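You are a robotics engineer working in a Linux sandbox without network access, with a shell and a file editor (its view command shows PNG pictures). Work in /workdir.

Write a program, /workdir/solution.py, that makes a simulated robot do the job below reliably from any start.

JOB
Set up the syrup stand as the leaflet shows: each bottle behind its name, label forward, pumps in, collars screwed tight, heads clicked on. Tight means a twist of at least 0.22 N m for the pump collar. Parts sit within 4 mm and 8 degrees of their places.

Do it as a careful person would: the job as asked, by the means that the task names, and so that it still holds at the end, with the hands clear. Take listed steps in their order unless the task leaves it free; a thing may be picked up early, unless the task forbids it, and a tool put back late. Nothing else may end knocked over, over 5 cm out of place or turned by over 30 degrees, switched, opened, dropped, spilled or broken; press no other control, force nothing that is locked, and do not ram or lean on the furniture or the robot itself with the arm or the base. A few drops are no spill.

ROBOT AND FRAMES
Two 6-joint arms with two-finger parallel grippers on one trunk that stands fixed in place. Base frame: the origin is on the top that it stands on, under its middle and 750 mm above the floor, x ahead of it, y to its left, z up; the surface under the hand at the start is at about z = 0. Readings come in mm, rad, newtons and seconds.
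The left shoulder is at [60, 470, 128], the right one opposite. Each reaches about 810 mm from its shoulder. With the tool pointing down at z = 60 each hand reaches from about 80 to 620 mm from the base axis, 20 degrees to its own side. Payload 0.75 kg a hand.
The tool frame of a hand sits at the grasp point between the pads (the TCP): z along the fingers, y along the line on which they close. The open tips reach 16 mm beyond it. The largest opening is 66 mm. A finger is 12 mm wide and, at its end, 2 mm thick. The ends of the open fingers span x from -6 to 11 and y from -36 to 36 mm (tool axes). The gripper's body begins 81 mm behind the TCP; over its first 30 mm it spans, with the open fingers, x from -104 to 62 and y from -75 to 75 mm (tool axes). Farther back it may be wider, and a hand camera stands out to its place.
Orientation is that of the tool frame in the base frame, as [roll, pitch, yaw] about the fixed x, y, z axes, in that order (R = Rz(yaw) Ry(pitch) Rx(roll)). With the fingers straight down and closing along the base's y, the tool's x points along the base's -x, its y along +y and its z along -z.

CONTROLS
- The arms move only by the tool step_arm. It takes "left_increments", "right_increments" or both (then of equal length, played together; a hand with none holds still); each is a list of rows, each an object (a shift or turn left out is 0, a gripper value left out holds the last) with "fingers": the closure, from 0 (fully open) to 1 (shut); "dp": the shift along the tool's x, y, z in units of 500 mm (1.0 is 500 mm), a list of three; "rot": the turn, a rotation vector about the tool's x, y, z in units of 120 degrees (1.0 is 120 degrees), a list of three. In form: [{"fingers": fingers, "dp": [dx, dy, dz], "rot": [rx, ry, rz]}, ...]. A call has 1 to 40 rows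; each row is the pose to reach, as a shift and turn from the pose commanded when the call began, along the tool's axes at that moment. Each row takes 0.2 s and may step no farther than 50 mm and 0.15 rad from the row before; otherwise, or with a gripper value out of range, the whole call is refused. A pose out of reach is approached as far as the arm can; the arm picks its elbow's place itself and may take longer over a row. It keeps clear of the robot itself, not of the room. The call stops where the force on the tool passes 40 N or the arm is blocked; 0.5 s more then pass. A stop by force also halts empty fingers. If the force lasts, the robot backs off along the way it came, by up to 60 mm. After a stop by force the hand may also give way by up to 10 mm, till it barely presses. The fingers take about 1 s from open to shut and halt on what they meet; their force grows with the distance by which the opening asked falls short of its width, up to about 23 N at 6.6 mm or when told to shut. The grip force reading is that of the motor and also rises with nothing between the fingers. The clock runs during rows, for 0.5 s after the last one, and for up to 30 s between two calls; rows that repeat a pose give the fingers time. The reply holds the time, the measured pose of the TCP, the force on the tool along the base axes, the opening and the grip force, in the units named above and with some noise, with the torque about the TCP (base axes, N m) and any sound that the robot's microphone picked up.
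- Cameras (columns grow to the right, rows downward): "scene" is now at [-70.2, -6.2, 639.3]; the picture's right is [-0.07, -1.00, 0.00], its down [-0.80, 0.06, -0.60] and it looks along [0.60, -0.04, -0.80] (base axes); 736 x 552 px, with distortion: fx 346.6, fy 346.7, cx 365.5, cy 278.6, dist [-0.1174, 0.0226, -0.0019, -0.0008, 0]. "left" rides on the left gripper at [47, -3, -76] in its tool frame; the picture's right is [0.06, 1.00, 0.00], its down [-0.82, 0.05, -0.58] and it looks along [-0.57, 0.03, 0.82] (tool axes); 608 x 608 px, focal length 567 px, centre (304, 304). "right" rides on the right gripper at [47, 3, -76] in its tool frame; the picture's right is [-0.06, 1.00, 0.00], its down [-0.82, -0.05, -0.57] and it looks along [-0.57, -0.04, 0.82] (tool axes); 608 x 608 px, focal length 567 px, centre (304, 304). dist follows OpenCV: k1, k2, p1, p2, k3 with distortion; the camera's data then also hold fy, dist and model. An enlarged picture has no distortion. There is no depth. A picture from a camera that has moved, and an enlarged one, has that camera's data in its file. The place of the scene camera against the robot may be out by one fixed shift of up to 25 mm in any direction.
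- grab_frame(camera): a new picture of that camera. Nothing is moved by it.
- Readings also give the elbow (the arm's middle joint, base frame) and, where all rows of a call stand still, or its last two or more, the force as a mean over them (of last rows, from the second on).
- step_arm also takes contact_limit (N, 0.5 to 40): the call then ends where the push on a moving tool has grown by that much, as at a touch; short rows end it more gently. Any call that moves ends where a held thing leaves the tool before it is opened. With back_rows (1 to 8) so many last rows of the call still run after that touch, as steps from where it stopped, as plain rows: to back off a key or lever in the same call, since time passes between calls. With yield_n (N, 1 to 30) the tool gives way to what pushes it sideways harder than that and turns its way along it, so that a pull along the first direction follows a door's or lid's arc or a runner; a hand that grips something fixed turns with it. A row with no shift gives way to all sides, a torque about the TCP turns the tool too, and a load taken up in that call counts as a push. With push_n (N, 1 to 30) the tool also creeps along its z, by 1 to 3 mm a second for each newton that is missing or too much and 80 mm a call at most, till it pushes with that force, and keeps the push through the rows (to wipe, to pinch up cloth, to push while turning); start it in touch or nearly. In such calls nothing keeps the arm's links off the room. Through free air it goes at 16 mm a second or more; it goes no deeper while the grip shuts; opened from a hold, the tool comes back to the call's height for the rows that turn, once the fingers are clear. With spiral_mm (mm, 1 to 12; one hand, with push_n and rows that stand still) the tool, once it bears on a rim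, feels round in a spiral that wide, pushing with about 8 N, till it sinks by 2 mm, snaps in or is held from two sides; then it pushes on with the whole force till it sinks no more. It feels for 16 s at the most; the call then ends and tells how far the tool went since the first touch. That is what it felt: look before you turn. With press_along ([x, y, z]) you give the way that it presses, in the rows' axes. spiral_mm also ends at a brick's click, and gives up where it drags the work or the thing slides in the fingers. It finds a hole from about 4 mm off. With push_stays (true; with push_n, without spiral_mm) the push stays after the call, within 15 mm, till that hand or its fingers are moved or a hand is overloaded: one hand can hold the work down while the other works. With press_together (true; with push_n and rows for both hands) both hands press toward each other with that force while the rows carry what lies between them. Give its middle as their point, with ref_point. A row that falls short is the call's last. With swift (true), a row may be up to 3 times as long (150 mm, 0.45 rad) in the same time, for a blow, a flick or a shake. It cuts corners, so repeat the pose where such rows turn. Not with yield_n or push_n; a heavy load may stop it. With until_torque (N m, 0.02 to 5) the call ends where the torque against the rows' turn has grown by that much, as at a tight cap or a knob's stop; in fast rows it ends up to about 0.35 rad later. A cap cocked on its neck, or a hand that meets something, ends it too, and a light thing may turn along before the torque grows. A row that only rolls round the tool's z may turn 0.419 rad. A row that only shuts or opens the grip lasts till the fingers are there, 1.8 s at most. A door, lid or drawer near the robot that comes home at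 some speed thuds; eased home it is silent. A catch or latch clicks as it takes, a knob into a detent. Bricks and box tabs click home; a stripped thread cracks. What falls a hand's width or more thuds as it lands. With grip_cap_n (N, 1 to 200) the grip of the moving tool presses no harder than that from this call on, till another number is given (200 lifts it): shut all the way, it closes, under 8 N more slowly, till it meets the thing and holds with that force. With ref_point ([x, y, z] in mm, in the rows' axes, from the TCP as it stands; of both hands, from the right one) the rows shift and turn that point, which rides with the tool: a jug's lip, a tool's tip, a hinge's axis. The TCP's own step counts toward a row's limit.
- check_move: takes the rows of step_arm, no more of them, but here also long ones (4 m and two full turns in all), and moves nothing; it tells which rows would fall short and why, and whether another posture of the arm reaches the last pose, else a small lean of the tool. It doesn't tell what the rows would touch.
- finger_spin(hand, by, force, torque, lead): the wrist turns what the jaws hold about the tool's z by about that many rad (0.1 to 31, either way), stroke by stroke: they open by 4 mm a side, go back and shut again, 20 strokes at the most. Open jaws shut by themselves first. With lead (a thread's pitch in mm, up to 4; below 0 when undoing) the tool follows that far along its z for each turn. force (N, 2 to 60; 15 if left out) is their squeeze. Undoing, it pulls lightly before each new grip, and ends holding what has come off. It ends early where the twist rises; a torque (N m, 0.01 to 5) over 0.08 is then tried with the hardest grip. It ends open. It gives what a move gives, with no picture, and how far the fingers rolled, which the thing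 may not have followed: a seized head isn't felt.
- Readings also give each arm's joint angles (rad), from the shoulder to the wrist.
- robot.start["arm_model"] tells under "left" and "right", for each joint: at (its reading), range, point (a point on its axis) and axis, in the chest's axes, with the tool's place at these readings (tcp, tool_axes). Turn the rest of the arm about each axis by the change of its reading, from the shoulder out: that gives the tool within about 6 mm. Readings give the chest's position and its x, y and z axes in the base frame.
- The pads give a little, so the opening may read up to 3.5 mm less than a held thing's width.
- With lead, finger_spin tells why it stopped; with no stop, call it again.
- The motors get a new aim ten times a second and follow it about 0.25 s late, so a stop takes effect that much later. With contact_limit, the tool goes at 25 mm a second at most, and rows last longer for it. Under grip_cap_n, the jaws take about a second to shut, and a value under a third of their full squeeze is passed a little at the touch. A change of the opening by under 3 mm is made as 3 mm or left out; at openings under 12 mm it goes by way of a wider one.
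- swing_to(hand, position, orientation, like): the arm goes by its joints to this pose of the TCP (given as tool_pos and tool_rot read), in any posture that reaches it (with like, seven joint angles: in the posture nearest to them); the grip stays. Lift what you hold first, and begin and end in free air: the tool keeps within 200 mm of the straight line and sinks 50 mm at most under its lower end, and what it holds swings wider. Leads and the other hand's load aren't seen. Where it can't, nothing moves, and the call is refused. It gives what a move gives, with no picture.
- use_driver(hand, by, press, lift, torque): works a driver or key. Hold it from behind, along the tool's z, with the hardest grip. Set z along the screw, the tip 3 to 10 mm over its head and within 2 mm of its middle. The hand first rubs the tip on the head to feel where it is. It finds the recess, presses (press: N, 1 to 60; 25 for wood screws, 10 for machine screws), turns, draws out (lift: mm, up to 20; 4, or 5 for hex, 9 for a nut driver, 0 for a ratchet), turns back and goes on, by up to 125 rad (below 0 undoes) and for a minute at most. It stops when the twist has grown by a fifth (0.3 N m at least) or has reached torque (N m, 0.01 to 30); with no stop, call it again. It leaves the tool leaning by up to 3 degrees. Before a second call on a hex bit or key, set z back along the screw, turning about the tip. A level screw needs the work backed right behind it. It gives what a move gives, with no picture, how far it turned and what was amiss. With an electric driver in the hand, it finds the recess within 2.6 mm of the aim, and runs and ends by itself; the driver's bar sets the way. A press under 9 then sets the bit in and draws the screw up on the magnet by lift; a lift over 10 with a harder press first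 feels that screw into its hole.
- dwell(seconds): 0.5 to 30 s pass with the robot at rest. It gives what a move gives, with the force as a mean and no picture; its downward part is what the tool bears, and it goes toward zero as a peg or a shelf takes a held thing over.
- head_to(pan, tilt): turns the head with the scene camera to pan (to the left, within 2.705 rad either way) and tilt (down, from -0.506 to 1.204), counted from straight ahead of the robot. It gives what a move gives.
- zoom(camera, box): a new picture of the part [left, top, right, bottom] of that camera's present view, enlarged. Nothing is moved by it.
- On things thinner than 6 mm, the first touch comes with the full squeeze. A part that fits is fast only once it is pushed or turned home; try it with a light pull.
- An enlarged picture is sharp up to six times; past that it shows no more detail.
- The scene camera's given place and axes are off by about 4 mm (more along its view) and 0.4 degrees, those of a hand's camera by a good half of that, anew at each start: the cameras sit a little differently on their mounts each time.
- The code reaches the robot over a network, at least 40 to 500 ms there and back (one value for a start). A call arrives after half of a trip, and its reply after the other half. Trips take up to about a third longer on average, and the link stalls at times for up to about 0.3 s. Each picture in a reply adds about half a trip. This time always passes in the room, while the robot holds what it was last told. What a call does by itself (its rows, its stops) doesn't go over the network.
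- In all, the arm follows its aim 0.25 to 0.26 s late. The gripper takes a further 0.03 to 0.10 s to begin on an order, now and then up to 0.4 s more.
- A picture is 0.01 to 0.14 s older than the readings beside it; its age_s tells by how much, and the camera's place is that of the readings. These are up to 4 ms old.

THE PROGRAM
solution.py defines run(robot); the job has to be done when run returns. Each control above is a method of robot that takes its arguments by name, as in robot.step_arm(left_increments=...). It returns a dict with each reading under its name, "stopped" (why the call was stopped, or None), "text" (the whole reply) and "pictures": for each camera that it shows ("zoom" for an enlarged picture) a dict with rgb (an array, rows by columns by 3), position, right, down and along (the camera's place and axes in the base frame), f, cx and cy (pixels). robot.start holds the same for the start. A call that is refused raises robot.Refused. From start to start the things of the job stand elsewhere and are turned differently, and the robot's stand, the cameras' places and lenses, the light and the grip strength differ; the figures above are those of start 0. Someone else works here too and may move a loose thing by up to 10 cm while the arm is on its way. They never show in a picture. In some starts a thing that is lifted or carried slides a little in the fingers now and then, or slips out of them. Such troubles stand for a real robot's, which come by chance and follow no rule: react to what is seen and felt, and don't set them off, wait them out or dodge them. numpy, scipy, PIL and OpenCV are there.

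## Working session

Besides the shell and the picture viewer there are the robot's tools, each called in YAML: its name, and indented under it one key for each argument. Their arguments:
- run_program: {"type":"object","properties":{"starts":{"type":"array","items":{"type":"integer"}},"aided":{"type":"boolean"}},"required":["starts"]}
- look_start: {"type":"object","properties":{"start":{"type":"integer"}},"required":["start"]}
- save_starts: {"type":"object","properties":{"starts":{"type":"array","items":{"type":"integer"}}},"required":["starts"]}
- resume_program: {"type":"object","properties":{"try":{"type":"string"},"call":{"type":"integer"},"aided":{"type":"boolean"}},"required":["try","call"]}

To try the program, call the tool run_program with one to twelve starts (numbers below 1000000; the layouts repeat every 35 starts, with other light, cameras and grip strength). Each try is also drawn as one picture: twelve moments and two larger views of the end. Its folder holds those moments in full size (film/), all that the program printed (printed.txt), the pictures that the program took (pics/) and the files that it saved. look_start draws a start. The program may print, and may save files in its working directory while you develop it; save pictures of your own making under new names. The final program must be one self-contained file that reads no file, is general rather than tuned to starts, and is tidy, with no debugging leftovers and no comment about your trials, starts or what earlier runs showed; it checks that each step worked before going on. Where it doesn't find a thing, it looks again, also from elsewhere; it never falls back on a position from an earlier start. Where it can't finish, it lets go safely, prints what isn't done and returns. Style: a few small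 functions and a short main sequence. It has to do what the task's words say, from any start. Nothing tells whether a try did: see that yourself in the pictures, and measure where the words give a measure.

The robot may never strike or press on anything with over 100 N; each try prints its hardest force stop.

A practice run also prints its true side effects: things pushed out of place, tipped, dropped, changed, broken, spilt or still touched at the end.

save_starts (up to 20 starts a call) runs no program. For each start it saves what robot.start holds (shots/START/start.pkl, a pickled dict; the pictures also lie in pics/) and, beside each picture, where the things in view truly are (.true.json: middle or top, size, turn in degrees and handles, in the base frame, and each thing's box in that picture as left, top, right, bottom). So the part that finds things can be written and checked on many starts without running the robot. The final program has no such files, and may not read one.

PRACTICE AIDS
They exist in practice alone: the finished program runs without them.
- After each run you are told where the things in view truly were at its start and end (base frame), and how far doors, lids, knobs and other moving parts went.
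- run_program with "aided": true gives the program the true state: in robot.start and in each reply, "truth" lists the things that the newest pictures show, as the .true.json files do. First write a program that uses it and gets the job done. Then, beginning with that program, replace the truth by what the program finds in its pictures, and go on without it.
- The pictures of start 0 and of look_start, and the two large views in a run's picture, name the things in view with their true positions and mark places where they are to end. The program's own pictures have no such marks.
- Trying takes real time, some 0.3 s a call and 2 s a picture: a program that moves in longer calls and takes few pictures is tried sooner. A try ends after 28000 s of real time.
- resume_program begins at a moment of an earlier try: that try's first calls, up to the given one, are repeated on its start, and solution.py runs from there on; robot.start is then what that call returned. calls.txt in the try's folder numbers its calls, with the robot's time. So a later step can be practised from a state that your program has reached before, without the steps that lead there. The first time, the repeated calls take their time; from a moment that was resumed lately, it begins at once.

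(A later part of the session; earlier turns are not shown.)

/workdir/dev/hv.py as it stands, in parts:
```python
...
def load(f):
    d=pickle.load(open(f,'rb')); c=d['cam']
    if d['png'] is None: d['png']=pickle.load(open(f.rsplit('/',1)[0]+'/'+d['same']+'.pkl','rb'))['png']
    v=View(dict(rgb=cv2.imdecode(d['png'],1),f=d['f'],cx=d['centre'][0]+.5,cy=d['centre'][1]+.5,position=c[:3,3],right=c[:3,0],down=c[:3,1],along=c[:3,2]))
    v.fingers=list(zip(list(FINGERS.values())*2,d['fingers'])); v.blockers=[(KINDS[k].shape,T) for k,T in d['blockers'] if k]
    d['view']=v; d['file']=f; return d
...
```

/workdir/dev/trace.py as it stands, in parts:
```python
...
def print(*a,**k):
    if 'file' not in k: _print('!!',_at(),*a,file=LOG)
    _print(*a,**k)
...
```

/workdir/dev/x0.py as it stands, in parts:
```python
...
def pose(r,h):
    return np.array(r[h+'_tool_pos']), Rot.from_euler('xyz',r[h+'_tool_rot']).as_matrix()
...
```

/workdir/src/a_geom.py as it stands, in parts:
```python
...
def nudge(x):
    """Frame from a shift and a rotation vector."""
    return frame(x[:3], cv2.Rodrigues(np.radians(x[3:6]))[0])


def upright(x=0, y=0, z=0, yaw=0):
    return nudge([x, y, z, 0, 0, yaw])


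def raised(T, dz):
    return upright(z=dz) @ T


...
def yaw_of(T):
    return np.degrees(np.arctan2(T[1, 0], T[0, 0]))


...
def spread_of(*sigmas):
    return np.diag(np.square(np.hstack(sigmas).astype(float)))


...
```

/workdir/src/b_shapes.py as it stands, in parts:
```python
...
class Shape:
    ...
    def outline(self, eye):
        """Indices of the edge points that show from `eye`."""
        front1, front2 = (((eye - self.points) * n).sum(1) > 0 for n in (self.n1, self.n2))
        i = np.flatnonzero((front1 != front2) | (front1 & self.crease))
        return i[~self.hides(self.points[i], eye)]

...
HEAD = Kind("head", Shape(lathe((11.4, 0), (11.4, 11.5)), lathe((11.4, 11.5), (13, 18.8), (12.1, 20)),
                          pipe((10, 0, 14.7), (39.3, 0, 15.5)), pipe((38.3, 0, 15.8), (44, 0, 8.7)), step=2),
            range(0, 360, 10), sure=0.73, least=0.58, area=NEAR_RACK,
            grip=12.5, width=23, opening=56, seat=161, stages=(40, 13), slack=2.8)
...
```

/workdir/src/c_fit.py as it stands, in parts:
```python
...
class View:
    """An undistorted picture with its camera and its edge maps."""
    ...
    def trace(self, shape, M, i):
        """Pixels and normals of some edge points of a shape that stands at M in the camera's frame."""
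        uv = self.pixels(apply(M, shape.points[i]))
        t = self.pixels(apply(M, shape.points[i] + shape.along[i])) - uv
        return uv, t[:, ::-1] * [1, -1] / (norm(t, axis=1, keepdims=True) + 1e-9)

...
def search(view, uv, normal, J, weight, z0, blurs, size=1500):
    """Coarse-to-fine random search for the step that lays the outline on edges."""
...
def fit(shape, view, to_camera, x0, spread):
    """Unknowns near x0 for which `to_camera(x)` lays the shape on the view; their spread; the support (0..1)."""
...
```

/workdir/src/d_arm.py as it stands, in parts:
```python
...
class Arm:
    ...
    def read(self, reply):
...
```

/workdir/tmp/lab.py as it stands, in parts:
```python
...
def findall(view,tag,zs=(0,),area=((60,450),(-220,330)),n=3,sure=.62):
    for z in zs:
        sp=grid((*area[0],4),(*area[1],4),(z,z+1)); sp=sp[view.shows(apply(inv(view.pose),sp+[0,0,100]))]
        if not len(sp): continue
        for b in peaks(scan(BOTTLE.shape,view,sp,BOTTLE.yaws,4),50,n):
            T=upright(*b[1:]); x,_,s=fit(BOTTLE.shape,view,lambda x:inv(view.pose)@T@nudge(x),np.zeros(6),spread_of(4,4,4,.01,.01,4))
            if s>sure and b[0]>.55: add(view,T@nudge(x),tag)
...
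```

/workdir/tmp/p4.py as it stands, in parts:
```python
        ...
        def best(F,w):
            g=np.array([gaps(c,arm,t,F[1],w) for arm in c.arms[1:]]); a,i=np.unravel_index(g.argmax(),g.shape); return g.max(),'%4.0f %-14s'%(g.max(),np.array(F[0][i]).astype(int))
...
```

View /workdir/tmp/m.png

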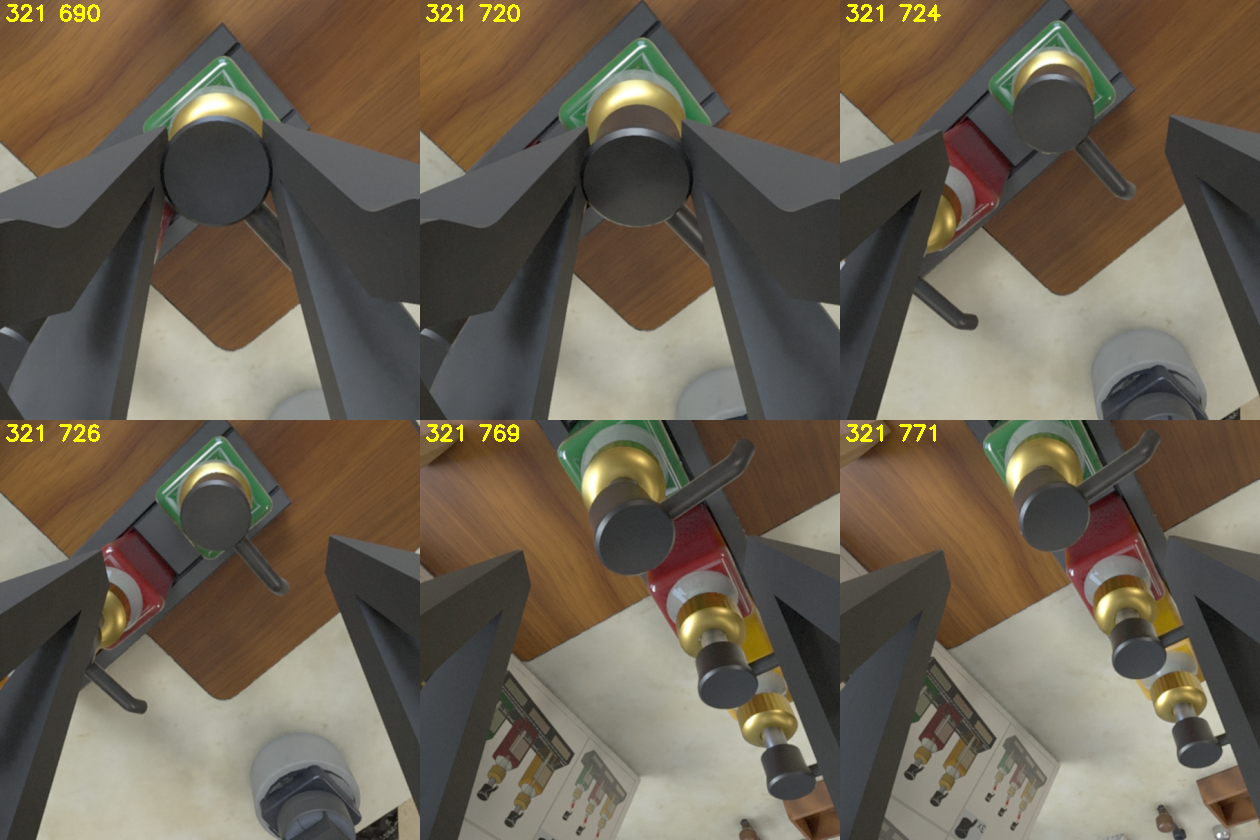

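```bash
cd /workdir && cat > tmp/h321.py <<'EOF'
exec(open('dev/st.py').read())
import json
def view(s,n,cam='right'):
    j=json.load(open(f'runs/045_start{s}/pics/{n:03d}_{cam}.json')); j['rgb']=cv2.imread(f'runs/045_start{s}/pics/{n:03d}_{cam}.png')[...,::-1].copy()
    if 'cx' not in j: print(j.keys())
    return View(j)
def ray(v,uv,z):
    d=v.pose[:3,:3]@np.r_[(np.array(uv)-v.centre)/v.f,1]; return v.pose[:3,3]+d*(z-v.pose[2,3])/d[2]
for n,uv in ((724,(214*608/420,115*608/420)),(726,(215*608/420,95*608/420)),(769,(215*608/420,118*608/420)),(771,(213*608/420,97*608/420))):
    v=view(321,n); best=None
    for z in (185,192,199):
      p=ray(v,uv,z); P=upright(p[0],p[1],z-20,180)
      x,_,sup=fit(HEAD.shape,v,lambda x:inv(v.pose)@P@nudge(x),np.zeros(6),spread_of([3,3,4,4,4,5])); T=P@nudge(x)
      if best is None or sup>best[0]: best=sup,T
    sup,T=best; print(n,round(sup,2),T[:3,3],round(yaw_of(T)),'axis',np.degrees(T[:2,2]),'cam',v.pose[:3,3],v.pose[:3,2].round(2)*100)
    Q=upright(*T[:3,3],180)
    for dz in (-9,-6,-3,0,3,6,9):
        P=raised(Q,dz); x,_,s=fit(HEAD.shape,v,lambda x:inv(v.pose)@P@nudge(x),np.zeros(6),spread_of([2,2,2,2,2,5])); print('   dz',dz,round(s,2),end='')
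    print()
EOF
python3 tmp/h321.py
```

```text
724 0.62 [ 264.8 -115.4  174.9] 179 axis [-7.9  5.3] cam [ 270.2 -120.8  323.1] [-22.  22. -95.]
   dz -9 0.58   dz -6 0.51   dz -3 0.5   dz 0 0.5   dz 3 0.6   dz 6 0.56   dz 9 0.53
726 0.75 [ 264.8 -115.   176.7] 179 axis [-8.3  2.7] cam [ 267.2 -117.6  343.2] [-22.  22. -95.]
   dz -9 0.57   dz -6 0.59   dz -3 0.56   dz 0 0.65   dz 3 0.64   dz 6 0.58   dz 9 0.52
769 0.58 [ 263.6 -111.3  167.5] -177 axis [-0.9  3.9] cam [ 235.1 -151.9  311.8] [ 33.  47. -82.]
   dz -9 0.55   dz -6 0.54   dz -3 0.52   dz 0 0.54   dz 3 0.54   dz 6 0.51   dz 9 0.5
771 0.61 [ 264.1 -113.5  172.2] -179 axis [-6.7  4.9] cam [ 234.6 -152.6  331.4] [ 33.  47. -82.]
   dz -9 0.51   dz -6 0.53   dz -3 0.61   dz 0 0.59   dz 3 0.54   dz 6 0.52   dz 9 0.53
```

```bash
cd /workdir && cat > tmp/h321b.py <<'EOF'
exec(open('tmp/h321.py').read().split('for n,uv')[0])
ims=[]
for n,uv in ((724,(214,115)),(769,(215,118)),(662,None)):
    v=view(321,n)
    if uv is None:
        a=cv2.resize(v.rgb,None,fx=1,fy=1)[:600,:600]; ims.append((255*(a/255.)**.6).astype(np.uint8)); continue
    uv=np.array(uv)*608/420; best=None
    for z in (185,192,199):
      p=ray(v,uv,z); P=upright(p[0],p[1],z-20,180)
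      x,_,sup=fit(HEAD.shape,v,lambda x:inv(v.pose)@P@nudge(x),np.zeros(6),spread_of([3,3,4,4,4,5])); T=P@nudge(x)
      if best is None or sup>best[0]: best=sup,T
    M=inv(v.pose)@best[1]; i=v.outline(HEAD.shape,M); px,nm=v.trace(HEAD.shape,M,i)
    x0,y0=220,0; a=cv2.resize((255*(v.rgb[y0:y0+300,x0:x0+300]/255.)**.6).astype(np.uint8),None,fx=2,fy=2,interpolation=cv2.INTER_CUBIC)
    for q in px: cv2.circle(a,tuple(int(t) for t in ((q-(x0,y0))*2+1)),1,(255,255,0),-1)
    ims.append(a); print(v.rgb.mean(),v.rgb[int(uv[1]),int(uv[0])])
cv2.imwrite('tmp/m.png',np.hstack(ims)[...,::-1])
EOF
python3 tmp/h321b.py
```

```text
58.40653764860342 [31 30 29]
55.9125232643698 [21 21 21]
```

View /workdir/tmp/m.png

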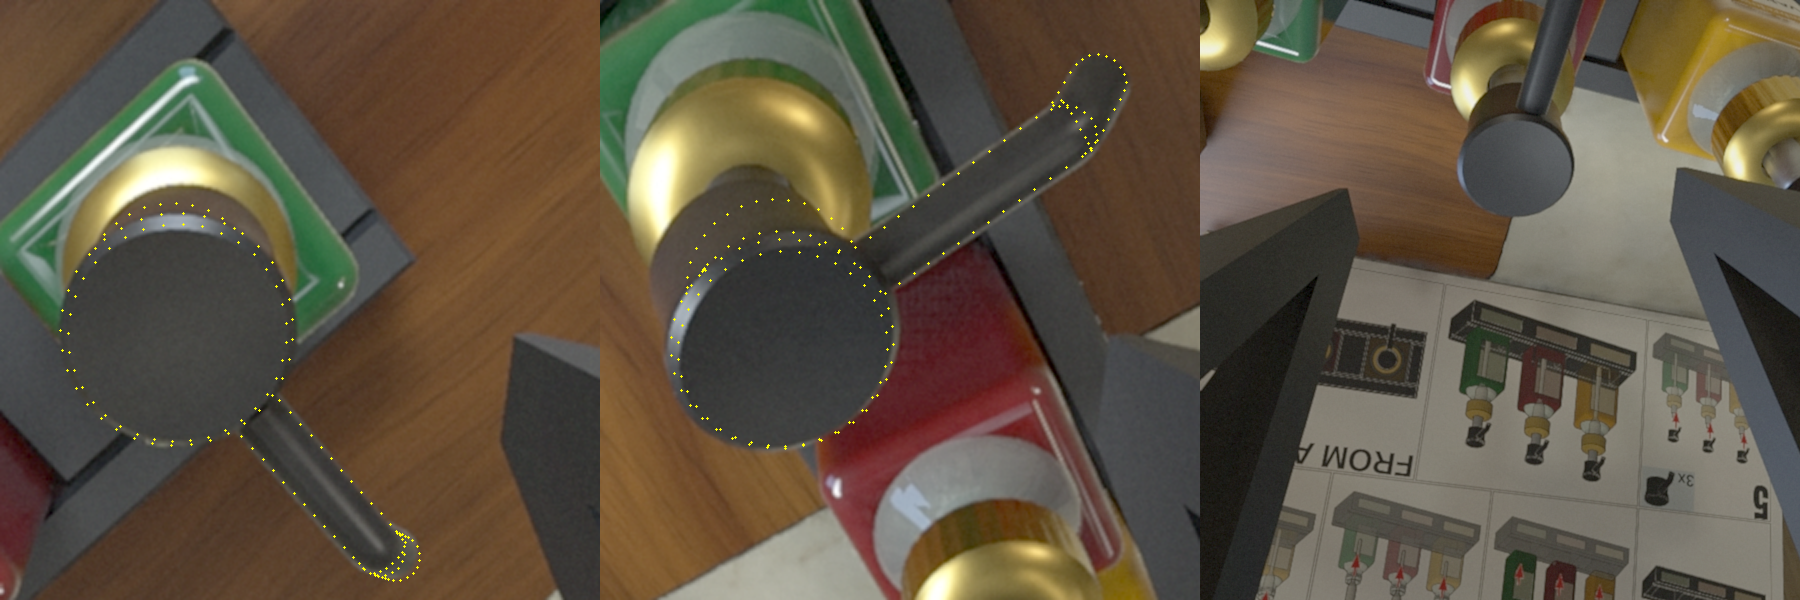

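```bash
cd /workdir && cat > tmp/headstat.py <<'EOF'
import glob,re,collections,numpy as np
R=collections.defaultdict(list)
for f in sorted(glob.glob('runs/03[3-9]*/log.txt')+glob.glob('runs/04*/log.txt')):
    for sec in open(f).read().split('\n== ')[1:]:
        if 'head on' not in sec.split('\n')[0] or 'PICKED head' not in sec: continue
        s=sec.split('PICKED head')[-1]
        tr=re.findall(r'travel \w+ \(\S+ \S+ (\S+) yaw (\S+) tilt (\d+)',s)
        if not tr or float(tr[0][0])<200: continue
        gp=np.array(re.search(r'grip pt \[(.*?)\]',s)[1].split(),float)
        tilt=round(int(tr[0][2])/10)*10*(1 if gp[0]<0 else -1)
        errs=[np.array(e.split(),float) for e in re.findall(r'gauge H \S+_head .*ERR \[(.*?)\]',s)]
        ec=[np.array(e.split(),float) for e in re.findall(r'take_aim H \S+_collar .*ERR \[(.*?)\]',s)]
        rel=np.linalg.norm((errs[3]-ec[0])[:2]) if len(errs)>3 and ec else np.nan
        tl=[int(x) for x in re.findall(r'gauge H \S+_head .*TILT (\d+)',s)]
        R[tilt].append((len(tr),rel,max(tl,default=0),tl[3] if len(tl)>3 else 0))
for k in sorted(R):
    a=np.array(R[k]); print(k,len(a),'attempts',collections.Counter(a[:,0].astype(int).tolist()),'rel err med/90/max',np.nanpercentile(a[:,1],[50,90,100]).round(1),'max tilt',np.percentile(a[:,2],[50,90,100]),'tilt before',np.percentile(a[:,3],[50,90,100]))
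EOF
python3 tmp/headstat.py; grep -h -A60 "head on" runs/041_start225/log.txt | tail -50 | grep -v "gauge S" | cut -c1-175 | awk 'NR%1==0' | head -42
```

```text
-30 3 attempts Counter({1: 3}) rel err med/90/max [0.9 1.  1.1] max tilt [2.  2.8 3. ] tilt before [1.  2.6 3. ]
-20 24 attempts Counter({1: 22, 2: 2}) rel err med/90/max [0.7 1.1 1.5] max tilt [1.  4.7 6. ] tilt before [1. 1. 2.]
-10 34 attempts Counter({1: 32, 2: 2}) rel err med/90/max [0.5 0.7 1. ] max tilt [1.  2.7 5. ] tilt before [1. 1. 5.]
0 34 attempts Counter({1: 32, 2: 2}) rel err med/90/max [0.4 0.8 1. ] max tilt [1. 3. 4.] tilt before [1. 1. 1.]
10 29 attempts Counter({1: 24, 2: 4, 3: 1}) rel err med/90/max [0.6 1.  1.8] max tilt [1. 1. 2.] tilt before [1. 1. 1.]
20 14 attempts Counter({1: 12, 2: 2}) rel err med/90/max [0.6 1.  1.3] max tilt [1. 3. 3.] tilt before [1. 1. 2.]
30 2 attempts Counter({1: 2}) rel err med/90/max [0.9 1.2 1.3] max tilt [2.5 3.7 4. ] tilt before [1. 1. 1.]
40 4 attempts Counter({1: 3, 2: 1}) rel err med/90/max [0.9 1.2 1.3] max tilt [1.  3.1 4. ] tilt before [0. 0. 0.]
    #701 t1460 track S o231_stand (249.6 -29.3 -0.0 yaw -0 lean 0.0) moved [ 0. -0. -0.] [-0. -0. -0.] sup 0.92 ERR [ 0. -0. -0.] yaw 180 TILT 0
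    #702 t1460 gauge H o232_head (234.4 -95.8 208.3 yaw -174 lean 0.3) moved [ 0.1 -0.2  0.5] [-0.2  0.   6. ] sup 0.79 ERR [0.4 0.8 0.3] yaw -1 TILT 1
    #702 t1460 gauge H o233_head (234.4 -95.8 208.3 yaw -169 lean 0.2) moved [ 0.2 -0.2  0.6] [-0.2  0.2 11.2] sup 0.88 ERR [ 0.7 -0.7  0.3] yaw 4 TILT 1
    #702 t1460 take_aim H o234_collar (249.5 -113.9 132.4 yaw -0 lean 0.0) moved [-0.3  1.1  0.9] [ 0.  0. -0.] sup 0.91 ERR [-0.1  0.4  1.9] yaw 0 TILT 0
    #705 t1467 gauge H o235_head (249.3 -113.3 184.9 yaw 180 lean 0.2) moved [-0.1  0.2 -0.5] [-0.1 -0.   0.1] sup 0.83 ERR [ 0.3 -1.1 -0.1] yaw 4 TILT 1
    #705 t1467 gauge H o236_head (249.4 -113.4 185.1 yaw -180 lean 0.2) moved [-0.1  0.1 -0.3] [-0.1 -0.1  0.5] sup 0.83 ERR [ 0.3 -1.3  0.1] yaw 4 TILT 1
     #705 t1467 settle 0 [-0.2  0.5  0. ]
     #712 t1479 creep 7  off [-1.2  0.4  7.3] z/F 13.2/-1 12.6/0 9.7/1 8.5/1 7.6/3 7.2/14 7.3/1 lat 1.2 1.2 1.4 1.3 1.3
    #713 t1479 gauge H o237_head (248.4 -112.3 175.7 yaw -180 lean 0.9) moved [ 0.  -0.4  0.3] [1.3 0.2 0.3] sup 0.78 ERR [ 0.3 -0.9 -0.4] yaw 4 TILT 1
    #713 t1479 gauge H o238_head (248.4 -112.3 175.6 yaw 176 lean 1.4) moved [ 0.1 -0.5  0.2] [ 1.7  0.5 -3.8] sup 0.83 ERR [ 0.3  0.3 -0.6] yaw 0 TILT 1
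   #715 t1485 travel right (236.9 -95.7 231.3 yaw 126 tilt 8)
    #716 t1485 track S o239_stand (249.6 -29.2 -0.0 yaw -0 lean 0.0) moved [ 0.  0. -0.] [-0. -0. -0.] sup 0.91 ERR [ 0.  0. -0.] yaw 180 TILT 0
    #717 t1485 gauge H o240_head (236.6 -95.8 214.3 yaw -180 lean 0.5) moved [ 0.  -0.1  0.4] [-0.  -0.1  0.4] sup 0.88 ERR [ 0.5 -0.6  0.2] yaw 1 TILT 0
    #717 t1485 gauge H o241_head (236.6 -95.8 214.3 yaw -180 lean 0.4) moved [ 0.  -0.1  0.4] [ 0.  -0.1  0.6] sup 0.89 ERR [ 0.5 -0.6  0.2] yaw 1 TILT 0
    #717 t1485 take_aim H o242_collar (249.8 -114.1 132.3 yaw -0 lean 0.0) moved [-0.1  0.9  0.8] [ 0.  0. -0.] sup 0.96 ERR [0.2 0.2 1.8] yaw 0 TILT 0
    #720 t1492 gauge H o243_head (250.1 -112.7 184.4 yaw 180 lean 0.5) moved [-0.1  0.1 -0.3] [-0.1 -0.1 -0.2] sup 0.81 ERR [ 0.1  0.6 -0.5] yaw 1 TILT 1
    #720 t1492 gauge H o244_head (250.3 -113.0 185.6 yaw 180 lean 0.9) moved [ 0.1 -0.1  0.8] [-0.5  0.   0.2] sup 0.79 ERR [0.3 0.2 0.6] yaw 1 TILT 1
     #720 t1492 settle 0 [ 0.4  1.2 -0.4]
     #726 t1502 creep 6  off [-0.5  0.7  7.6] z/F 14.5/2 12.3/1 10.8/3 7.8/4 7.7/12 7.6/-2 lat 0.6 0.6 1.2 1.3 0.9
    #727 t1502 gauge H o245_head (248.9 -112.5 175.3 yaw 179 lean 0.5) moved [ 0.  -0.1 -0.1] [ 0.7  0.1 -0.8] sup 0.75 ERR [-0.2  0.1 -0.8] yaw -1 TILT 1
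    #727 t1502 gauge H o246_head (248.9 -112.6 175.6 yaw 178 lean 0.8) moved [ 0.  -0.2  0.2] [ 1.   0.  -1.7] sup 0.69 ERR [-0.2  0.3 -0.4] yaw -2 TILT 1
   #729 t1508 travel right (236.7 -96.6 231.3 yaw 127 tilt 7)
    #730 t1508 track S o247_stand (249.6 -29.3 -0.0 yaw -0 lean 0.0) moved [ 0. -0. -0.] [-0.  0. -0.] sup 0.92 ERR [ 0. -0. -0.] yaw 180 TILT 0
    #731 t1508 gauge H o248_head (236.7 -97.4 213.4 yaw 179 lean 0.3) moved [ 0.1 -0.3  0.6] [ 0.3  0.1 -0.7] sup 0.74 ERR [0.6 0.2 0.4] yaw -1 TILT 1
    #731 t1508 gauge H o249_head (236.7 -97.5 213.5 yaw 175 lean 0.3) moved [ 0.2 -0.3  0.8] [ 0.3  0.2 -5.1] sup 0.82 ERR [0.7 1.4 0.5] yaw -5 TILT 1
    #731 t1508 take_aim H o250_collar (249.7 -114.2 132.3 yaw -0 lean 0.0) moved [-0.1  0.8  0.8] [ 0. -0.  0.] sup 0.95 ERR [0.2 0.  1.8] yaw 0 TILT 0
    #734 t1515 gauge H o251_head (249.3 -112.9 187.0 yaw -174 lean 0.2) moved [-0.1  0.1 -0.2] [ 0.  -0.3  6.4] sup 0.81 ERR [ 0.4 -0.5 -0. ] yaw 1 TILT 1
    #734 t1515 gauge H o252_head (249.3 -112.9 186.7 yaw -176 lean 0.3) moved [-0.1  0.2 -0.5] [-0.1 -0.1  4.2] sup 0.79 ERR [ 0.3  0.2 -0.3] yaw -1 TILT 1
     #736 t1519 settle 2 [-0.   0.1 -0.3]
     #744 t1531 creep 8  off [ 0.5 -0.8  3.5] z/F 14.5/3 12.0/2 8.3/2 7.8/4 6.1/7 3.6/11 3.4/10 3.5/1 lat 0.9 0.8 0.8 0.9 0.9
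    #745 t1531 gauge H o253_head (249.9 -113.7 170.9 yaw 180 lean 0.8) moved [ 0.  -0.1 -0.4] [ 0.8  0.4 -0.3] sup 0.78 ERR [-0.3 -0.2 -0.3] yaw 1 TILT 0
    #745 t1531 gauge H o254_head (250.1 -114.0 172.3 yaw 178 lean 0.7) moved [ 0.2 -0.4  0.9] [ 0.6  0.3 -1.4] sup 0.78 ERR [-0.1 -0.2  1.1] yaw -1 TILT 0
    #749 t1538 sight H o255_head (250.4 -113.8 171.5 yaw 179 lean 0.5) moved [ 0.7  0.4 -0.3] [ 0.3  0.4 -0.5] sup 0.82 ERR [ 0.3 -0.3  0.4] yaw 0 TILT 0
== #749 t1538 head clicked 85
   #752 t1553 travel left (251.0 56.1 231.0 yaw -65 tilt 0)
    #753 t1553 sight H o256_head (250.0 55.8 172.7 yaw 178 lean 1.3) moved [-1.  -0.3  1.7] [ 0.1  1.3 -1.8] sup 0.74 ERR [ 0.8 -0.3 -0.7] yaw -1 TILT 1
     #758 t1561 settle 3 [-0.1  0.2 -0.7]
      [766 step_arm t=1573] heard: snap SNAP ['heard: snap']
     #767 t1575 creep 9 SNAP off [-0.2 -0.2 17.5] z/F 34.2/1 29.5/-2 28.4/3 24.7/4 24.6/7 22.8/13 21.1/21 17.5/22 17.5/13 lat 0.6 0.5 0.4 0.4 0.2
    #770 t1579 press H o257_head (249.7 56.1 166.6 yaw 177 lean 0.2) moved [-0.4  0.3 -6.1] [-0.1 -1.5 -0.4] sup 0.77 ERR [-0.3  0.1  0.6] yaw -2 TILT 0
== #770 t1579 head clicked 0
   #773 t1592 travel right (249.2 -30.0 231.0 yaw 67 tilt 0)
```

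```bash
cd /workdir && md5sum solution.py && wc -l src/*.py && ls dev tmp | head -100 && free -m && nproc
```

```text
9b8feba80cc07be10bffd44bc39e55f0  solution.py
   83 src/a_geom.py
  173 src/b_shapes.py
  156 src/c_fit.py
  165 src/d_arm.py
  374 src/e_cell.py
  399 src/f_job.py
 1350 total
dev:
data.py
e1.py
e10.py
e11.py
e12.py
e13.py
e2.py
e3.py
e4.py
e5.py
e6.py
e7.py
e8.py
e9.py
ed.py
edge0.py
hv.py
kin0.py
meas.py
plan_test.py
rec.py
resume.py
st.py
tools.py
trace.py
vis0.py
x0.py

tmp:
a.png
aim.py
b.png
body.py
bot.py
bot2.py
bstat.py
c1.py
c2.py
c3.py
c4.py
cands.pkl
cat.py
chk.py
cm.py
cm2.py
crop.py
e1.py
e2.py
edit1.py
edit2.py
edit3.py
edit4.py
edit5.py
edit6.py
edit7.py
edit8.py
f1.py
fall.py
fall1.py
fall2.py
fall3.py
fall4.py
fall5.py
fall6.py
falltruth.pkl
fc0.pkl
fc1.pkl
findtest.py
g.py
g2.py
gstat.py
h.py
h321.py
h321b.py
hard.py
hd.py
headstat.py
hue.png
hue.py
hue2.py
hue3.py
kp.py
lab.py
lab2.py
leaf.pkl
m.png
m0.png
m18.png
m27.png
m9.png
mont.py
moves.py
p1.py
p2.py
p3.py
p4.py
p_a.txt
p_b.txt
pa.txt
               total        used        free      shared  buff/cache   available
Mem:            3984         405        3222          13         623        3578
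Swap:              0           0           0
2
```

```bash
cd /workdir && cat src/a_geom.py src/b_shapes.py
```

```text
"""Set up the syrup stand: bottles behind their names, pumps in, collars screwed tight, heads clicked on.

Things are found by laying the outlines of their shapes on the edges in the pictures. Each arm's readings are
corrected from views of the stand; every part is then lined up by eye and put home by feel.
"""
from collections import Counter
from contextlib import suppress
from dataclasses import dataclass, field
from itertools import product

import cv2
import numpy as np
from numpy.linalg import inv, norm
from scipy.optimize import linear_sum_assignment
from scipy.spatial import ConvexHull
from scipy.spatial.transform import Rotation


class Trouble(Exception):
    """A step did not work out."""


# ---------------------------------------------------------------- frames (mm, degrees)

def frame(p=(0, 0, 0), R=np.eye(3)):
    T = np.zeros(np.broadcast_shapes(np.shape(p)[:-1], R.shape[:-2]) + (4, 4))
    T[..., :3, :3], T[..., :3, 3], T[..., 3, 3] = R, p, 1
    return T


def nudge(x):
    """Frame from a shift and a rotation vector."""
    return frame(x[:3], cv2.Rodrigues(np.radians(x[3:6]))[0])


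def upright(x=0, y=0, z=0, yaw=0):
    return nudge([x, y, z, 0, 0, yaw])


def raised(T, dz):
    return upright(z=dz) @ T


def at_least(T, z):
    """The poses, raised to height z where they are lower."""
    return frame(np.maximum(T[..., :3, 3], [-np.inf, -np.inf, z]), T[..., :3, :3])


def apart(A, B):
    """Distance between two poses, seen from above."""
    return norm((A - B)[..., :2, 3], axis=-1)


def grid(*ranges):
    return np.array(list(product(*[np.arange(*r) for r in ranges])), float)


def apply(T, P):
    return (np.asarray(P) @ T[..., :3, :3].swapaxes(-1, -2)) + (T[:3, 3] if T.ndim == 2 else T[:, None, :3, 3])


def rotvec(T):
    return Rotation.from_matrix(T[..., :3, :3]).as_rotvec()


def yaw_of(T):
    return np.degrees(np.arctan2(T[1, 0], T[0, 0]))


def wrap(angle):
    return (angle + 180) % 360 - 180


def spread_of(*sigmas):
    return np.diag(np.square(np.hstack(sigmas).astype(float)))


DOWN = nudge([0, 0, 0, 0, 180, 0])


def hand_pose(p, yaw, tilt=0):
    """Tool pose whose camera looks towards `yaw`, with the fingers tilted that way by `tilt`."""
    return upright(*p, yaw) @ nudge([0, 0, 0, 0, -tilt, 0]) @ DOWN


# ---------------------------------------------------------------- shapes

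def box(x0, x1, y0, y1, z0, z1):
    return [(x, y, z) for x in (x0, x1) for y in (y0, y1) for z in (z0, z1)]


def lathe(*profile, n=36):
    a = np.arange(n) * 2 * np.pi / n
    return np.vstack([np.c_[r * np.cos(a), r * np.sin(a), np.full(n, z)] for r, z in profile])


class Shape:
    """A union of convex pieces, with sample points along their edges.

    `lines` are seen but hide nothing; `blanks` are solid but show no edges."""

    def __init__(self, *pieces, lines=(), blanks=(), step=3.0):
        self.planes = [np.unique(ConvexHull(pts).equations.round(4), axis=0) for pts in (*pieces, *blanks)]
        rows = []
        for pts in map(np.array, (*pieces, *lines)):
            hull = ConvexHull(pts)
            for i, others in enumerate(hull.neighbors):
                for j in others[others > i]:
                    n1, n2 = hull.equations[[i, j], :3]
                    if n1 @ n2 < 0.99999:
                        a, b = pts[np.intersect1d(hull.simplices[i], hull.simplices[j])]
                        size = norm(b - a)
                        n = max(1, round(size / step))
                        rows += [np.r_[a + (b - a) * (k + 0.5) / n, (b - a) / size, n1, n2, size / n / step]
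                                 for k in range(n)]
        self.points, self.along, self.n1, self.n2, weight = np.split(np.array(rows), [3, 6, 9, 12], axis=1)
        self.weight = weight[:, 0]
        self.crease = (self.n1 * self.n2).sum(1) < 0.94
        self.sparse = self.points[np.unique(self.points // 14, axis=0, return_index=True)[1]]

    def hides(self, P, eye):
        """Which of the points are hidden from `eye` by this shape."""
        hidden = np.zeros(len(P), bool)
        for planes in self.planes:
            start, rate = P @ planes[:, :3].T + planes[:, 3] + 0.15, (eye - P) @ planes[:, :3].T
            t = -start / np.where(np.abs(rate) < 1e-9, 1e-9, rate)
            enter, leave = np.where(rate <= -1e-9, t, 0).max(1), np.where(rate > -1e-9, t, 1).min(1)
            hidden |= np.maximum(enter, 0) < np.minimum(leave, 1)
        return hidden

    def outline(self, eye):
        """Indices of the edge points that show from `eye`."""
        front1, front2 = (((eye - self.points) * n).sum(1) > 0 for n in (self.n1, self.n2))
        i = np.flatnonzero((front1 != front2) | (front1 & self.crease))
        return i[~self.hides(self.points[i], eye)]

    def distance(self, P, far=70):
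        """Lower bound of the distance from each point to the shape."""
        d = np.full(P.shape[:-1], float(far))
        near = ((P > self.sparse.min(0) - far) & (P < self.sparse.max(0) + far)).all(-1)
        d[near] = np.min([(P[near] @ planes[:, :3].T + planes[:, 3]).max(-1) for planes in self.planes], axis=0)
        return d


def bar(x0, x1, y0, y1):
    return box(x0, x1, y0, y1, 10, 31) + box(x0 + 2, x1 - 2, y0 + 2, y1 - 2, 31, 34)


def ring(r, z):
    return lathe((r, z), (0, z - 0.05))


def pipe(a, b):
    turn = Rotation.align_vectors([np.subtract(b, a)], [[0, 0, 1]])[0].as_matrix()
    return apply(frame(a, turn), lathe((3.1, 0), (3.1, norm(np.subtract(b, a))), n=20))


def rounded(corners, r):
    ball = lathe(*[(r * np.cos(a), r * np.sin(a)) for a in np.linspace(-1.5, 1.5, 11)], n=20)
    return np.vstack([ball + corner for corner in corners])


def bottle(T=np.eye(4)):
    body, neck, *lines = (apply(T, points) for points in (
        rounded(box(-19.8, 19.8, -19.8, 19.8, 5, 100.5), 4.5), lathe((13.4, 105), (13.4, 132.6), n=12),
        ring(13.4, 132.8), ring(9.3, 132.8), ring(20.7, 105.5),
        box(-24.4, 24.4, -24.4, 24.4, 100, 100) + [(0, 0, 99.9)]))
    return Shape(body, blanks=[neck], lines=lines)


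def finger(side):
    return [(x * wide, side * y, z) for z, wide, ys in ((18, 7.5, (0, 2)), (-4, 14, (0, 9)), (-56, 29, (6, 31)))
            for x in (-1, 1) for y in ys]


def hand_balls(opening):
    """The hand as balls (x, y, z, radius) in the tool's frame."""
    taper = (13, 4, 2, 3), (2, 6, 4.5, 4.5), (-14, 9, 8.5, 7), (-34, 12, 13.5, 9.5), (-58, 14, 19, 13)
    fingers = [(x * wide, y * (opening / 2 + out), z, r) for x in (-1, 1) for y in (-1, 1) for z, wide, out, r in taper]
    rail = [(x, y, -88, 20) for x in (-12, 12) for y in (-58, -20, 20, 58)]
    body = [(48, 0, -84, 18), (-85, 0, -110, 34), (-50, 0, -120, 25), (0, 0, -135, 40), (0, 0, -185, 40)]
    return np.array(fingers + rail + body)


# ---------------------------------------------------------------- the things of the job

TABLE = (20, 520), (-500, 370)    # where things are looked for
NEAR_RACK = (20, 520), (-500, 220)
TOPPLED = nudge([-70, 0, 24.4, 0, 90, 0])  # how a fallen bottle lies over the spot under its grip


@dataclass(eq=False)
class Kind:
    name: str
    shape: Shape
    yaws: range = range(1)  # the turns about the upright that look different
    step: float = 3         # how finely pictures are searched for it
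    sure: float = 0.62      # the least match that counts as found
    least: float = 0.45     # the least match that bears this out from close by
    area: tuple = TABLE
    grip: float = 0         # the height at which it is gripped
    width: float = 0        # the opening that is read there
    opening: float = 0      # the opening with which the fingers go round it
    seat: float = 0         # its height over the pocket's floor when it has been put on
    stages: tuple = ()      # the two heights over that at which it is lined up by eye
    slack: float = 12       # how far short of its seat it may stop and yet slide home when let go
    fallen: "Kind" = None   # the same part, lying on its side


@dataclass(eq=False)
class Thing:
    kind: Kind
    pose: np.ndarray
    quality: float = 1      # how well it matched the picture it was found in
    hue: float = 0
    faces: dict = field(default_factory=dict)  # of a bottle: whether each face seen has the label
    tried: list = field(default_factory=list)  # the arms and grasps with which moving it has failed


@dataclass(eq=False)
class Slot:
    y: float
    parts: list = field(default_factory=list)
    done: int = 0


STAND = Kind("stand", Shape(bar(26, 42, -128, 128), bar(-42, -26, -128, 128), *[
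    bar(-26, 26, a, b) for a, b in ((-128, -111), (-59, -26), (26, 59), (111, 128))], step=4), range(-21, 22, 3), 6)
RACK = Kind("rack", Shape(box(-20, 20, -85, 85, 110, 124), box(-20, 20, -85, -75, 0, 110),
                          box(-20, 20, 75, 85, 0, 110), step=5), range(-20, 21, 5), 6)
LEAFLET = Kind("leaflet", Shape(box(-96, 96, -210, 210, 0, 0) + box(38, 38, -210, 210, 265, 265), step=12),
               range(-20, 21, 4), 10, area=((400, 700), (-330, 330)))
FALLEN = Kind("fallen bottle", bottle(TOPPLED), range(0, 360, 10), 4, sure=0.65,
              grip=24.4, width=49, opening=66, stages=(45, 40))
BOTTLE = Kind("bottle", bottle(), range(0, 90, 10), 4, sure=0.69,
              grip=121, width=26, opening=48, stages=(45, 40), fallen=FALLEN)
PUMP = Kind("pump", Shape(lathe((13, 0), (13, 2)), lathe((6.5, 2), (6.5, 22), (5.5, 24)),
                          lathe((4, 24), (4, 33), (3, 34)), lathe((8, 0), (8, -30), (4, -40)),
                          lathe((3, -40), (3, -115), (1.5, -118)), step=2),
            grip=16, width=12, opening=34, seat=132, stages=(140, 136))
COLLAR = Kind("collar", Shape(lathe((17, 0), (17, 15), (12.5, 17.6), (7.2, 19)), step=2),
              sure=0.73, least=0.58, area=NEAR_RACK,
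              grip=12, width=33, opening=52, seat=128, stages=(72, 32), slack=20)
HEAD = Kind("head", Shape(lathe((11.4, 0), (11.4, 11.5)), lathe((11.4, 11.5), (13, 18.8), (12.1, 20)),
                          pipe((10, 0, 14.7), (39.3, 0, 15.5)), pipe((38.3, 0, 15.8), (44, 0, 8.7)), step=2),
            range(0, 360, 10), sure=0.73, least=0.58, area=NEAR_RACK,
            grip=12.5, width=23, opening=56, seat=161, stages=(40, 13), slack=2.8)
ARM_BASE = Kind("arm base", Shape(apply(upright(yaw=22.5), lathe((110, 0), (110, 10), n=8)),
                                  lathe((104, 0), (104, 130), n=12), step=20))
MAST = Kind("mast", Shape(lathe((55, 0), (55, 15), n=12),
                          box(-25, 25, -25, 25, 0, 0) + box(-100, -45, -25, 25, 400, 400), step=20))
FALLEN_NECK = Shape(apply(TOPPLED, lathe((13.6, 112), (13.6, 132.6))), lines=[apply(TOPPLED, ring(9.3, 132.8))],
                    blanks=[apply(TOPPLED, box(-24.4, 24.4, -24.4, 24.4, 1, 104.5))], step=2)
FINGERS = {side: Shape(finger(side)) for side in (-1, 1)}

TIGHT, CLICKED = 121.5, 156  # heights over the pocket's floor of a screwed-down collar and a clicked-on head
```

```bash
cd /workdir && cat src/c_fit.py
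```

```text
# ---------------------------------------------------------------- fitting shapes to pictures

def sample(image, uv):
    return cv2.remap(image, np.float32(uv), None, cv2.INTER_LINEAR)


class View:
    """An undistorted picture with its camera and its edge maps."""

    def __init__(self, picture):
        self.rgb, self.f = picture["rgb"], picture["f"]
        self.centre = np.array([picture["cx"], picture["cy"]]) - 0.5
        axes = np.array([picture["right"], picture["down"], picture["along"]]).T
        self.pose = frame(picture["position"], Rotation.from_matrix(axes).as_matrix())
        level = np.log(cv2.GaussianBlur(np.float32(self.rgb), (0, 0), 0.8) + 15)
        self.gx, self.gy = cv2.Sobel(level, -1, 1, 0) / 8, cv2.Sobel(level, -1, 0, 1) / 8
        self.fingers, self.blockers, self.maps = [], [], {}

    def pixels(self, Q):
        """Pixels of points given in the camera's frame."""
        return Q[..., :2] / np.maximum(Q[..., 2:], 1) * self.f + self.centre

    def shows(self, Q):
        """Which points, given in the camera's frame, are in the picture and not hidden."""
        uv = self.pixels(Q)
        ok = (uv > 3).all(-1) & (uv < np.array(self.rgb.shape[1::-1]) - 4).all(-1) & (Q[..., 2] > 20)
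        for shape, T in self.fingers + self.blockers:
            M = inv(T) @ self.pose
            ok[ok] = ~shape.hides(apply(M, Q[ok]), M[:3, 3])
        return ok

    def colours(self, T, P):
        """Colours (0..1) at the points P of a thing that stands at T."""
        return sample(self.rgb, self.pixels(apply(inv(self.pose) @ T, P))[None])[0] / np.float32(255)

    def tint(self, T, P, share=1.0):
        """Hue and saturation of the most vivid `share` of those points; the rest may be glare."""
        colours = sorted(self.colours(T, P), key=lambda rgb: rgb.min() / (rgb.max() + 0.01))[:round(share * len(P))]
        return cv2.cvtColor(np.median(colours, 0)[None, None], cv2.COLOR_RGB2HSV)[0, 0, :2]

    def edges(self, blur):
        """Edge strength (0..255) for eight directions, widened by `blur` pixels."""
        if blur not in self.maps:
            if blur:
                disc = cv2.getStructuringElement(cv2.MORPH_ELLIPSE, (blur | 1, blur | 1))
                maps = [cv2.GaussianBlur(cv2.dilate(m, disc), (0, 0), 0.6 * blur) for m in self.edges(0)]
            else:
                g = [np.sqrt(np.square(self.gx * np.cos(a) + self.gy * np.sin(a)).mean(2))
                     for a in np.arange(8) * np.pi / 8]
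                maps = [255 - 255 / (1 + np.square(np.maximum(g[k] - g[k - 4], 0) / 0.02)) for k in range(8)]
            self.maps[blur] = np.uint8(maps)
            self.maps[blur][:, [0, -1]] = self.maps[blur][:, :, [0, -1]] = 0
        return self.maps[blur]

    def edge_at(self, blur, u, v, normal):
        maps = self.edges(blur)
        way = np.round(np.arctan2(normal[..., 1], normal[..., 0]) * 8 / np.pi).astype(int) % 8
        return maps[way, (v + 0.5).astype(int).clip(0, maps.shape[1] - 1),
                    (u + 0.5).astype(int).clip(0, maps.shape[2] - 1)] / np.float32(255)

    def outline(self, shape, M):
        """Indices of the edge points that show of a shape that stands at M in the camera's frame."""
        i = shape.outline(inv(M)[:3, 3])
        return i[self.shows(apply(M, shape.points[i]))]

    def trace(self, shape, M, i):
        """Pixels and normals of some edge points of a shape that stands at M in the camera's frame."""
        uv = self.pixels(apply(M, shape.points[i]))
        t = self.pixels(apply(M, shape.points[i] + shape.along[i])) - uv
        return uv, t[:, ::-1] * [1, -1] / (norm(t, axis=1, keepdims=True) + 1e-9)

    def evidence(self, shape, T, chance):
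        """By how much more than by `chance` the outline of a shape that stands at T lies on edges."""
        M = inv(self.pose) @ T
        i = self.outline(shape, M)
        uv, normal = self.trace(shape, M, i)
        return shape.weight[i] @ (self.edge_at(3, *uv.T, normal) - chance)


def linearise(shape, view, to_camera, x, root):
    """The outline's pixels, their normals, their change with the whitened unknowns, and their weights."""
    M = to_camera(x)
    i = view.outline(shape, M)
    uv, normal = view.trace(shape, M, i)
    moved = [view.pixels(apply(to_camera(x + 1e-3 * column), shape.points[i])) for column in root.T]
    return uv, normal, (np.stack(moved, -1) - uv[..., None]) * 1e3, shape.weight[i]


def search(view, uv, normal, J, weight, z0, blurs, size=1500):
    """Coarse-to-fine random search for the step that lays the outline on edges."""
    rng, n = np.random.default_rng(0), len(z0)
    tries = np.vstack([np.zeros(n), 1.2 * rng.normal(size=(3 * size, n)) - z0])
    motion = np.einsum("nia,nib->ab", J, J) / len(J)
    for blur in blurs:
        u, v = (uv[:, k, None] + J[:, k] @ tries.T for k in (0, 1))
        score = weight @ view.edge_at(blur, u, v, normal[:, None]) / weight.sum() - 0.004 * np.square(tries + z0).sum(1)
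        best = tries[np.argsort(-score)[:size // 15]]
        jitter = np.linalg.cholesky(inv(4 * np.eye(n) + motion * min(n, 6) / max(blur, 1) ** 2))
        tries = np.vstack([best, np.repeat(best, 14, 0) + rng.normal(size=(14 * len(best), n)) @ jitter.T])
    return best[0]


def snap(view, uv, normal, J, weight, z0, reach):
    """Robust least-squares step onto the nearest edges; also its information and the outline's support."""
    s = np.linspace(-reach, reach, 33)
    at = uv[:, None] + s[:, None] * normal[:, None]
    g = np.square(sample(view.gx, at) * normal[:, None, :1] + sample(view.gy, at) * normal[:, None, 1:]).mean(2)
    strength = ((g > np.roll(g, 1, 1)) & (g >= np.roll(g, -1, 1)) & (np.abs(s) < reach)) * g / (g + 0.015 ** 2)
    j = (strength * np.exp(-2 * (s / reach) ** 2)).argmax(1)
    found, A, z = weight * strength[np.arange(len(j)), j], np.einsum("ni,nia->na", normal, J), np.zeros(len(z0))
    for _ in range(6):
        miss = s[j] - A @ z
        w = found / (1 + (4 * miss / reach) ** 2) / 1.5 ** 2
        info = A.T @ (A * w[:, None]) + np.eye(len(z))
        z = np.linalg.solve(info, A.T @ (w * s[j]) - z0)
    return z, info, found[np.abs(miss) < 0.6 * reach].sum() / weight.sum()


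def fit(shape, view, to_camera, x0, spread):
    """Unknowns near x0 for which `to_camera(x)` lays the shape on the view; their spread; the support (0..1)."""
    root, z, rough = np.linalg.cholesky(spread), np.zeros(len(x0)), ((9, 9, 5, 5), (3, 3, 0, 0))
    for stage in (*rough, 4, 3, 2.5, 2):
        outline = linearise(shape, view, to_camera, x0 + root @ z, root)
        if outline[3].sum() < 10:
            return x0, spread, 0.0
        if stage in rough:
            z += search(view, *outline, z, stage)
        else:
            step, info, support = snap(view, *outline, z, stage)
            z += step
    return x0 + root @ z, root @ inv(info) @ root.T, support


def best_turn(shape, view, pose):
    """The turn about its own axis that lays the most of a shape's outline on edges; small turns are favoured."""
    return max(range(-180, 180, 6),
               key=lambda yaw: view.evidence(shape, pose @ upright(yaw=yaw), 0.5) - min(0.12 * abs(yaw), 7))


def scan(shape, view, spots, yaws, step):
    """Rows (score, x, y, z, yaw) that tell how well the shape, stood on each spot, lies on the view's edges."""
    rows, to_camera, tiles = [np.zeros((0, 5))], inv(view.pose), spots // (25 * step)
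    for tile in np.unique(tiles, axis=0):
        here = spots[(tiles == tile).all(1)]
        middle = here.mean(0)
        shifts = np.float32((here - middle) @ view.pose[:3, :3])
        blur, scores = int(np.clip(step * view.f / apply(to_camera, middle)[2], 3, 15)) | 1, []
        for yaw in yaws:
            M = to_camera @ upright(*middle, yaw)
            i = shape.outline(inv(M)[:3, 3])
            u, v = view.pixels(np.float32(apply(M, shape.points[i])) + shifts[:, None]).T
            scores.append(np.average(view.edge_at(blur, u, v, view.trace(shape, M, i)[1][:, None]), 0, shape.weight[i]))
        rows.append(np.c_[np.max(scores, 0), here, np.take(yaws, np.argmax(scores, 0))])
    return np.vstack(rows)
```

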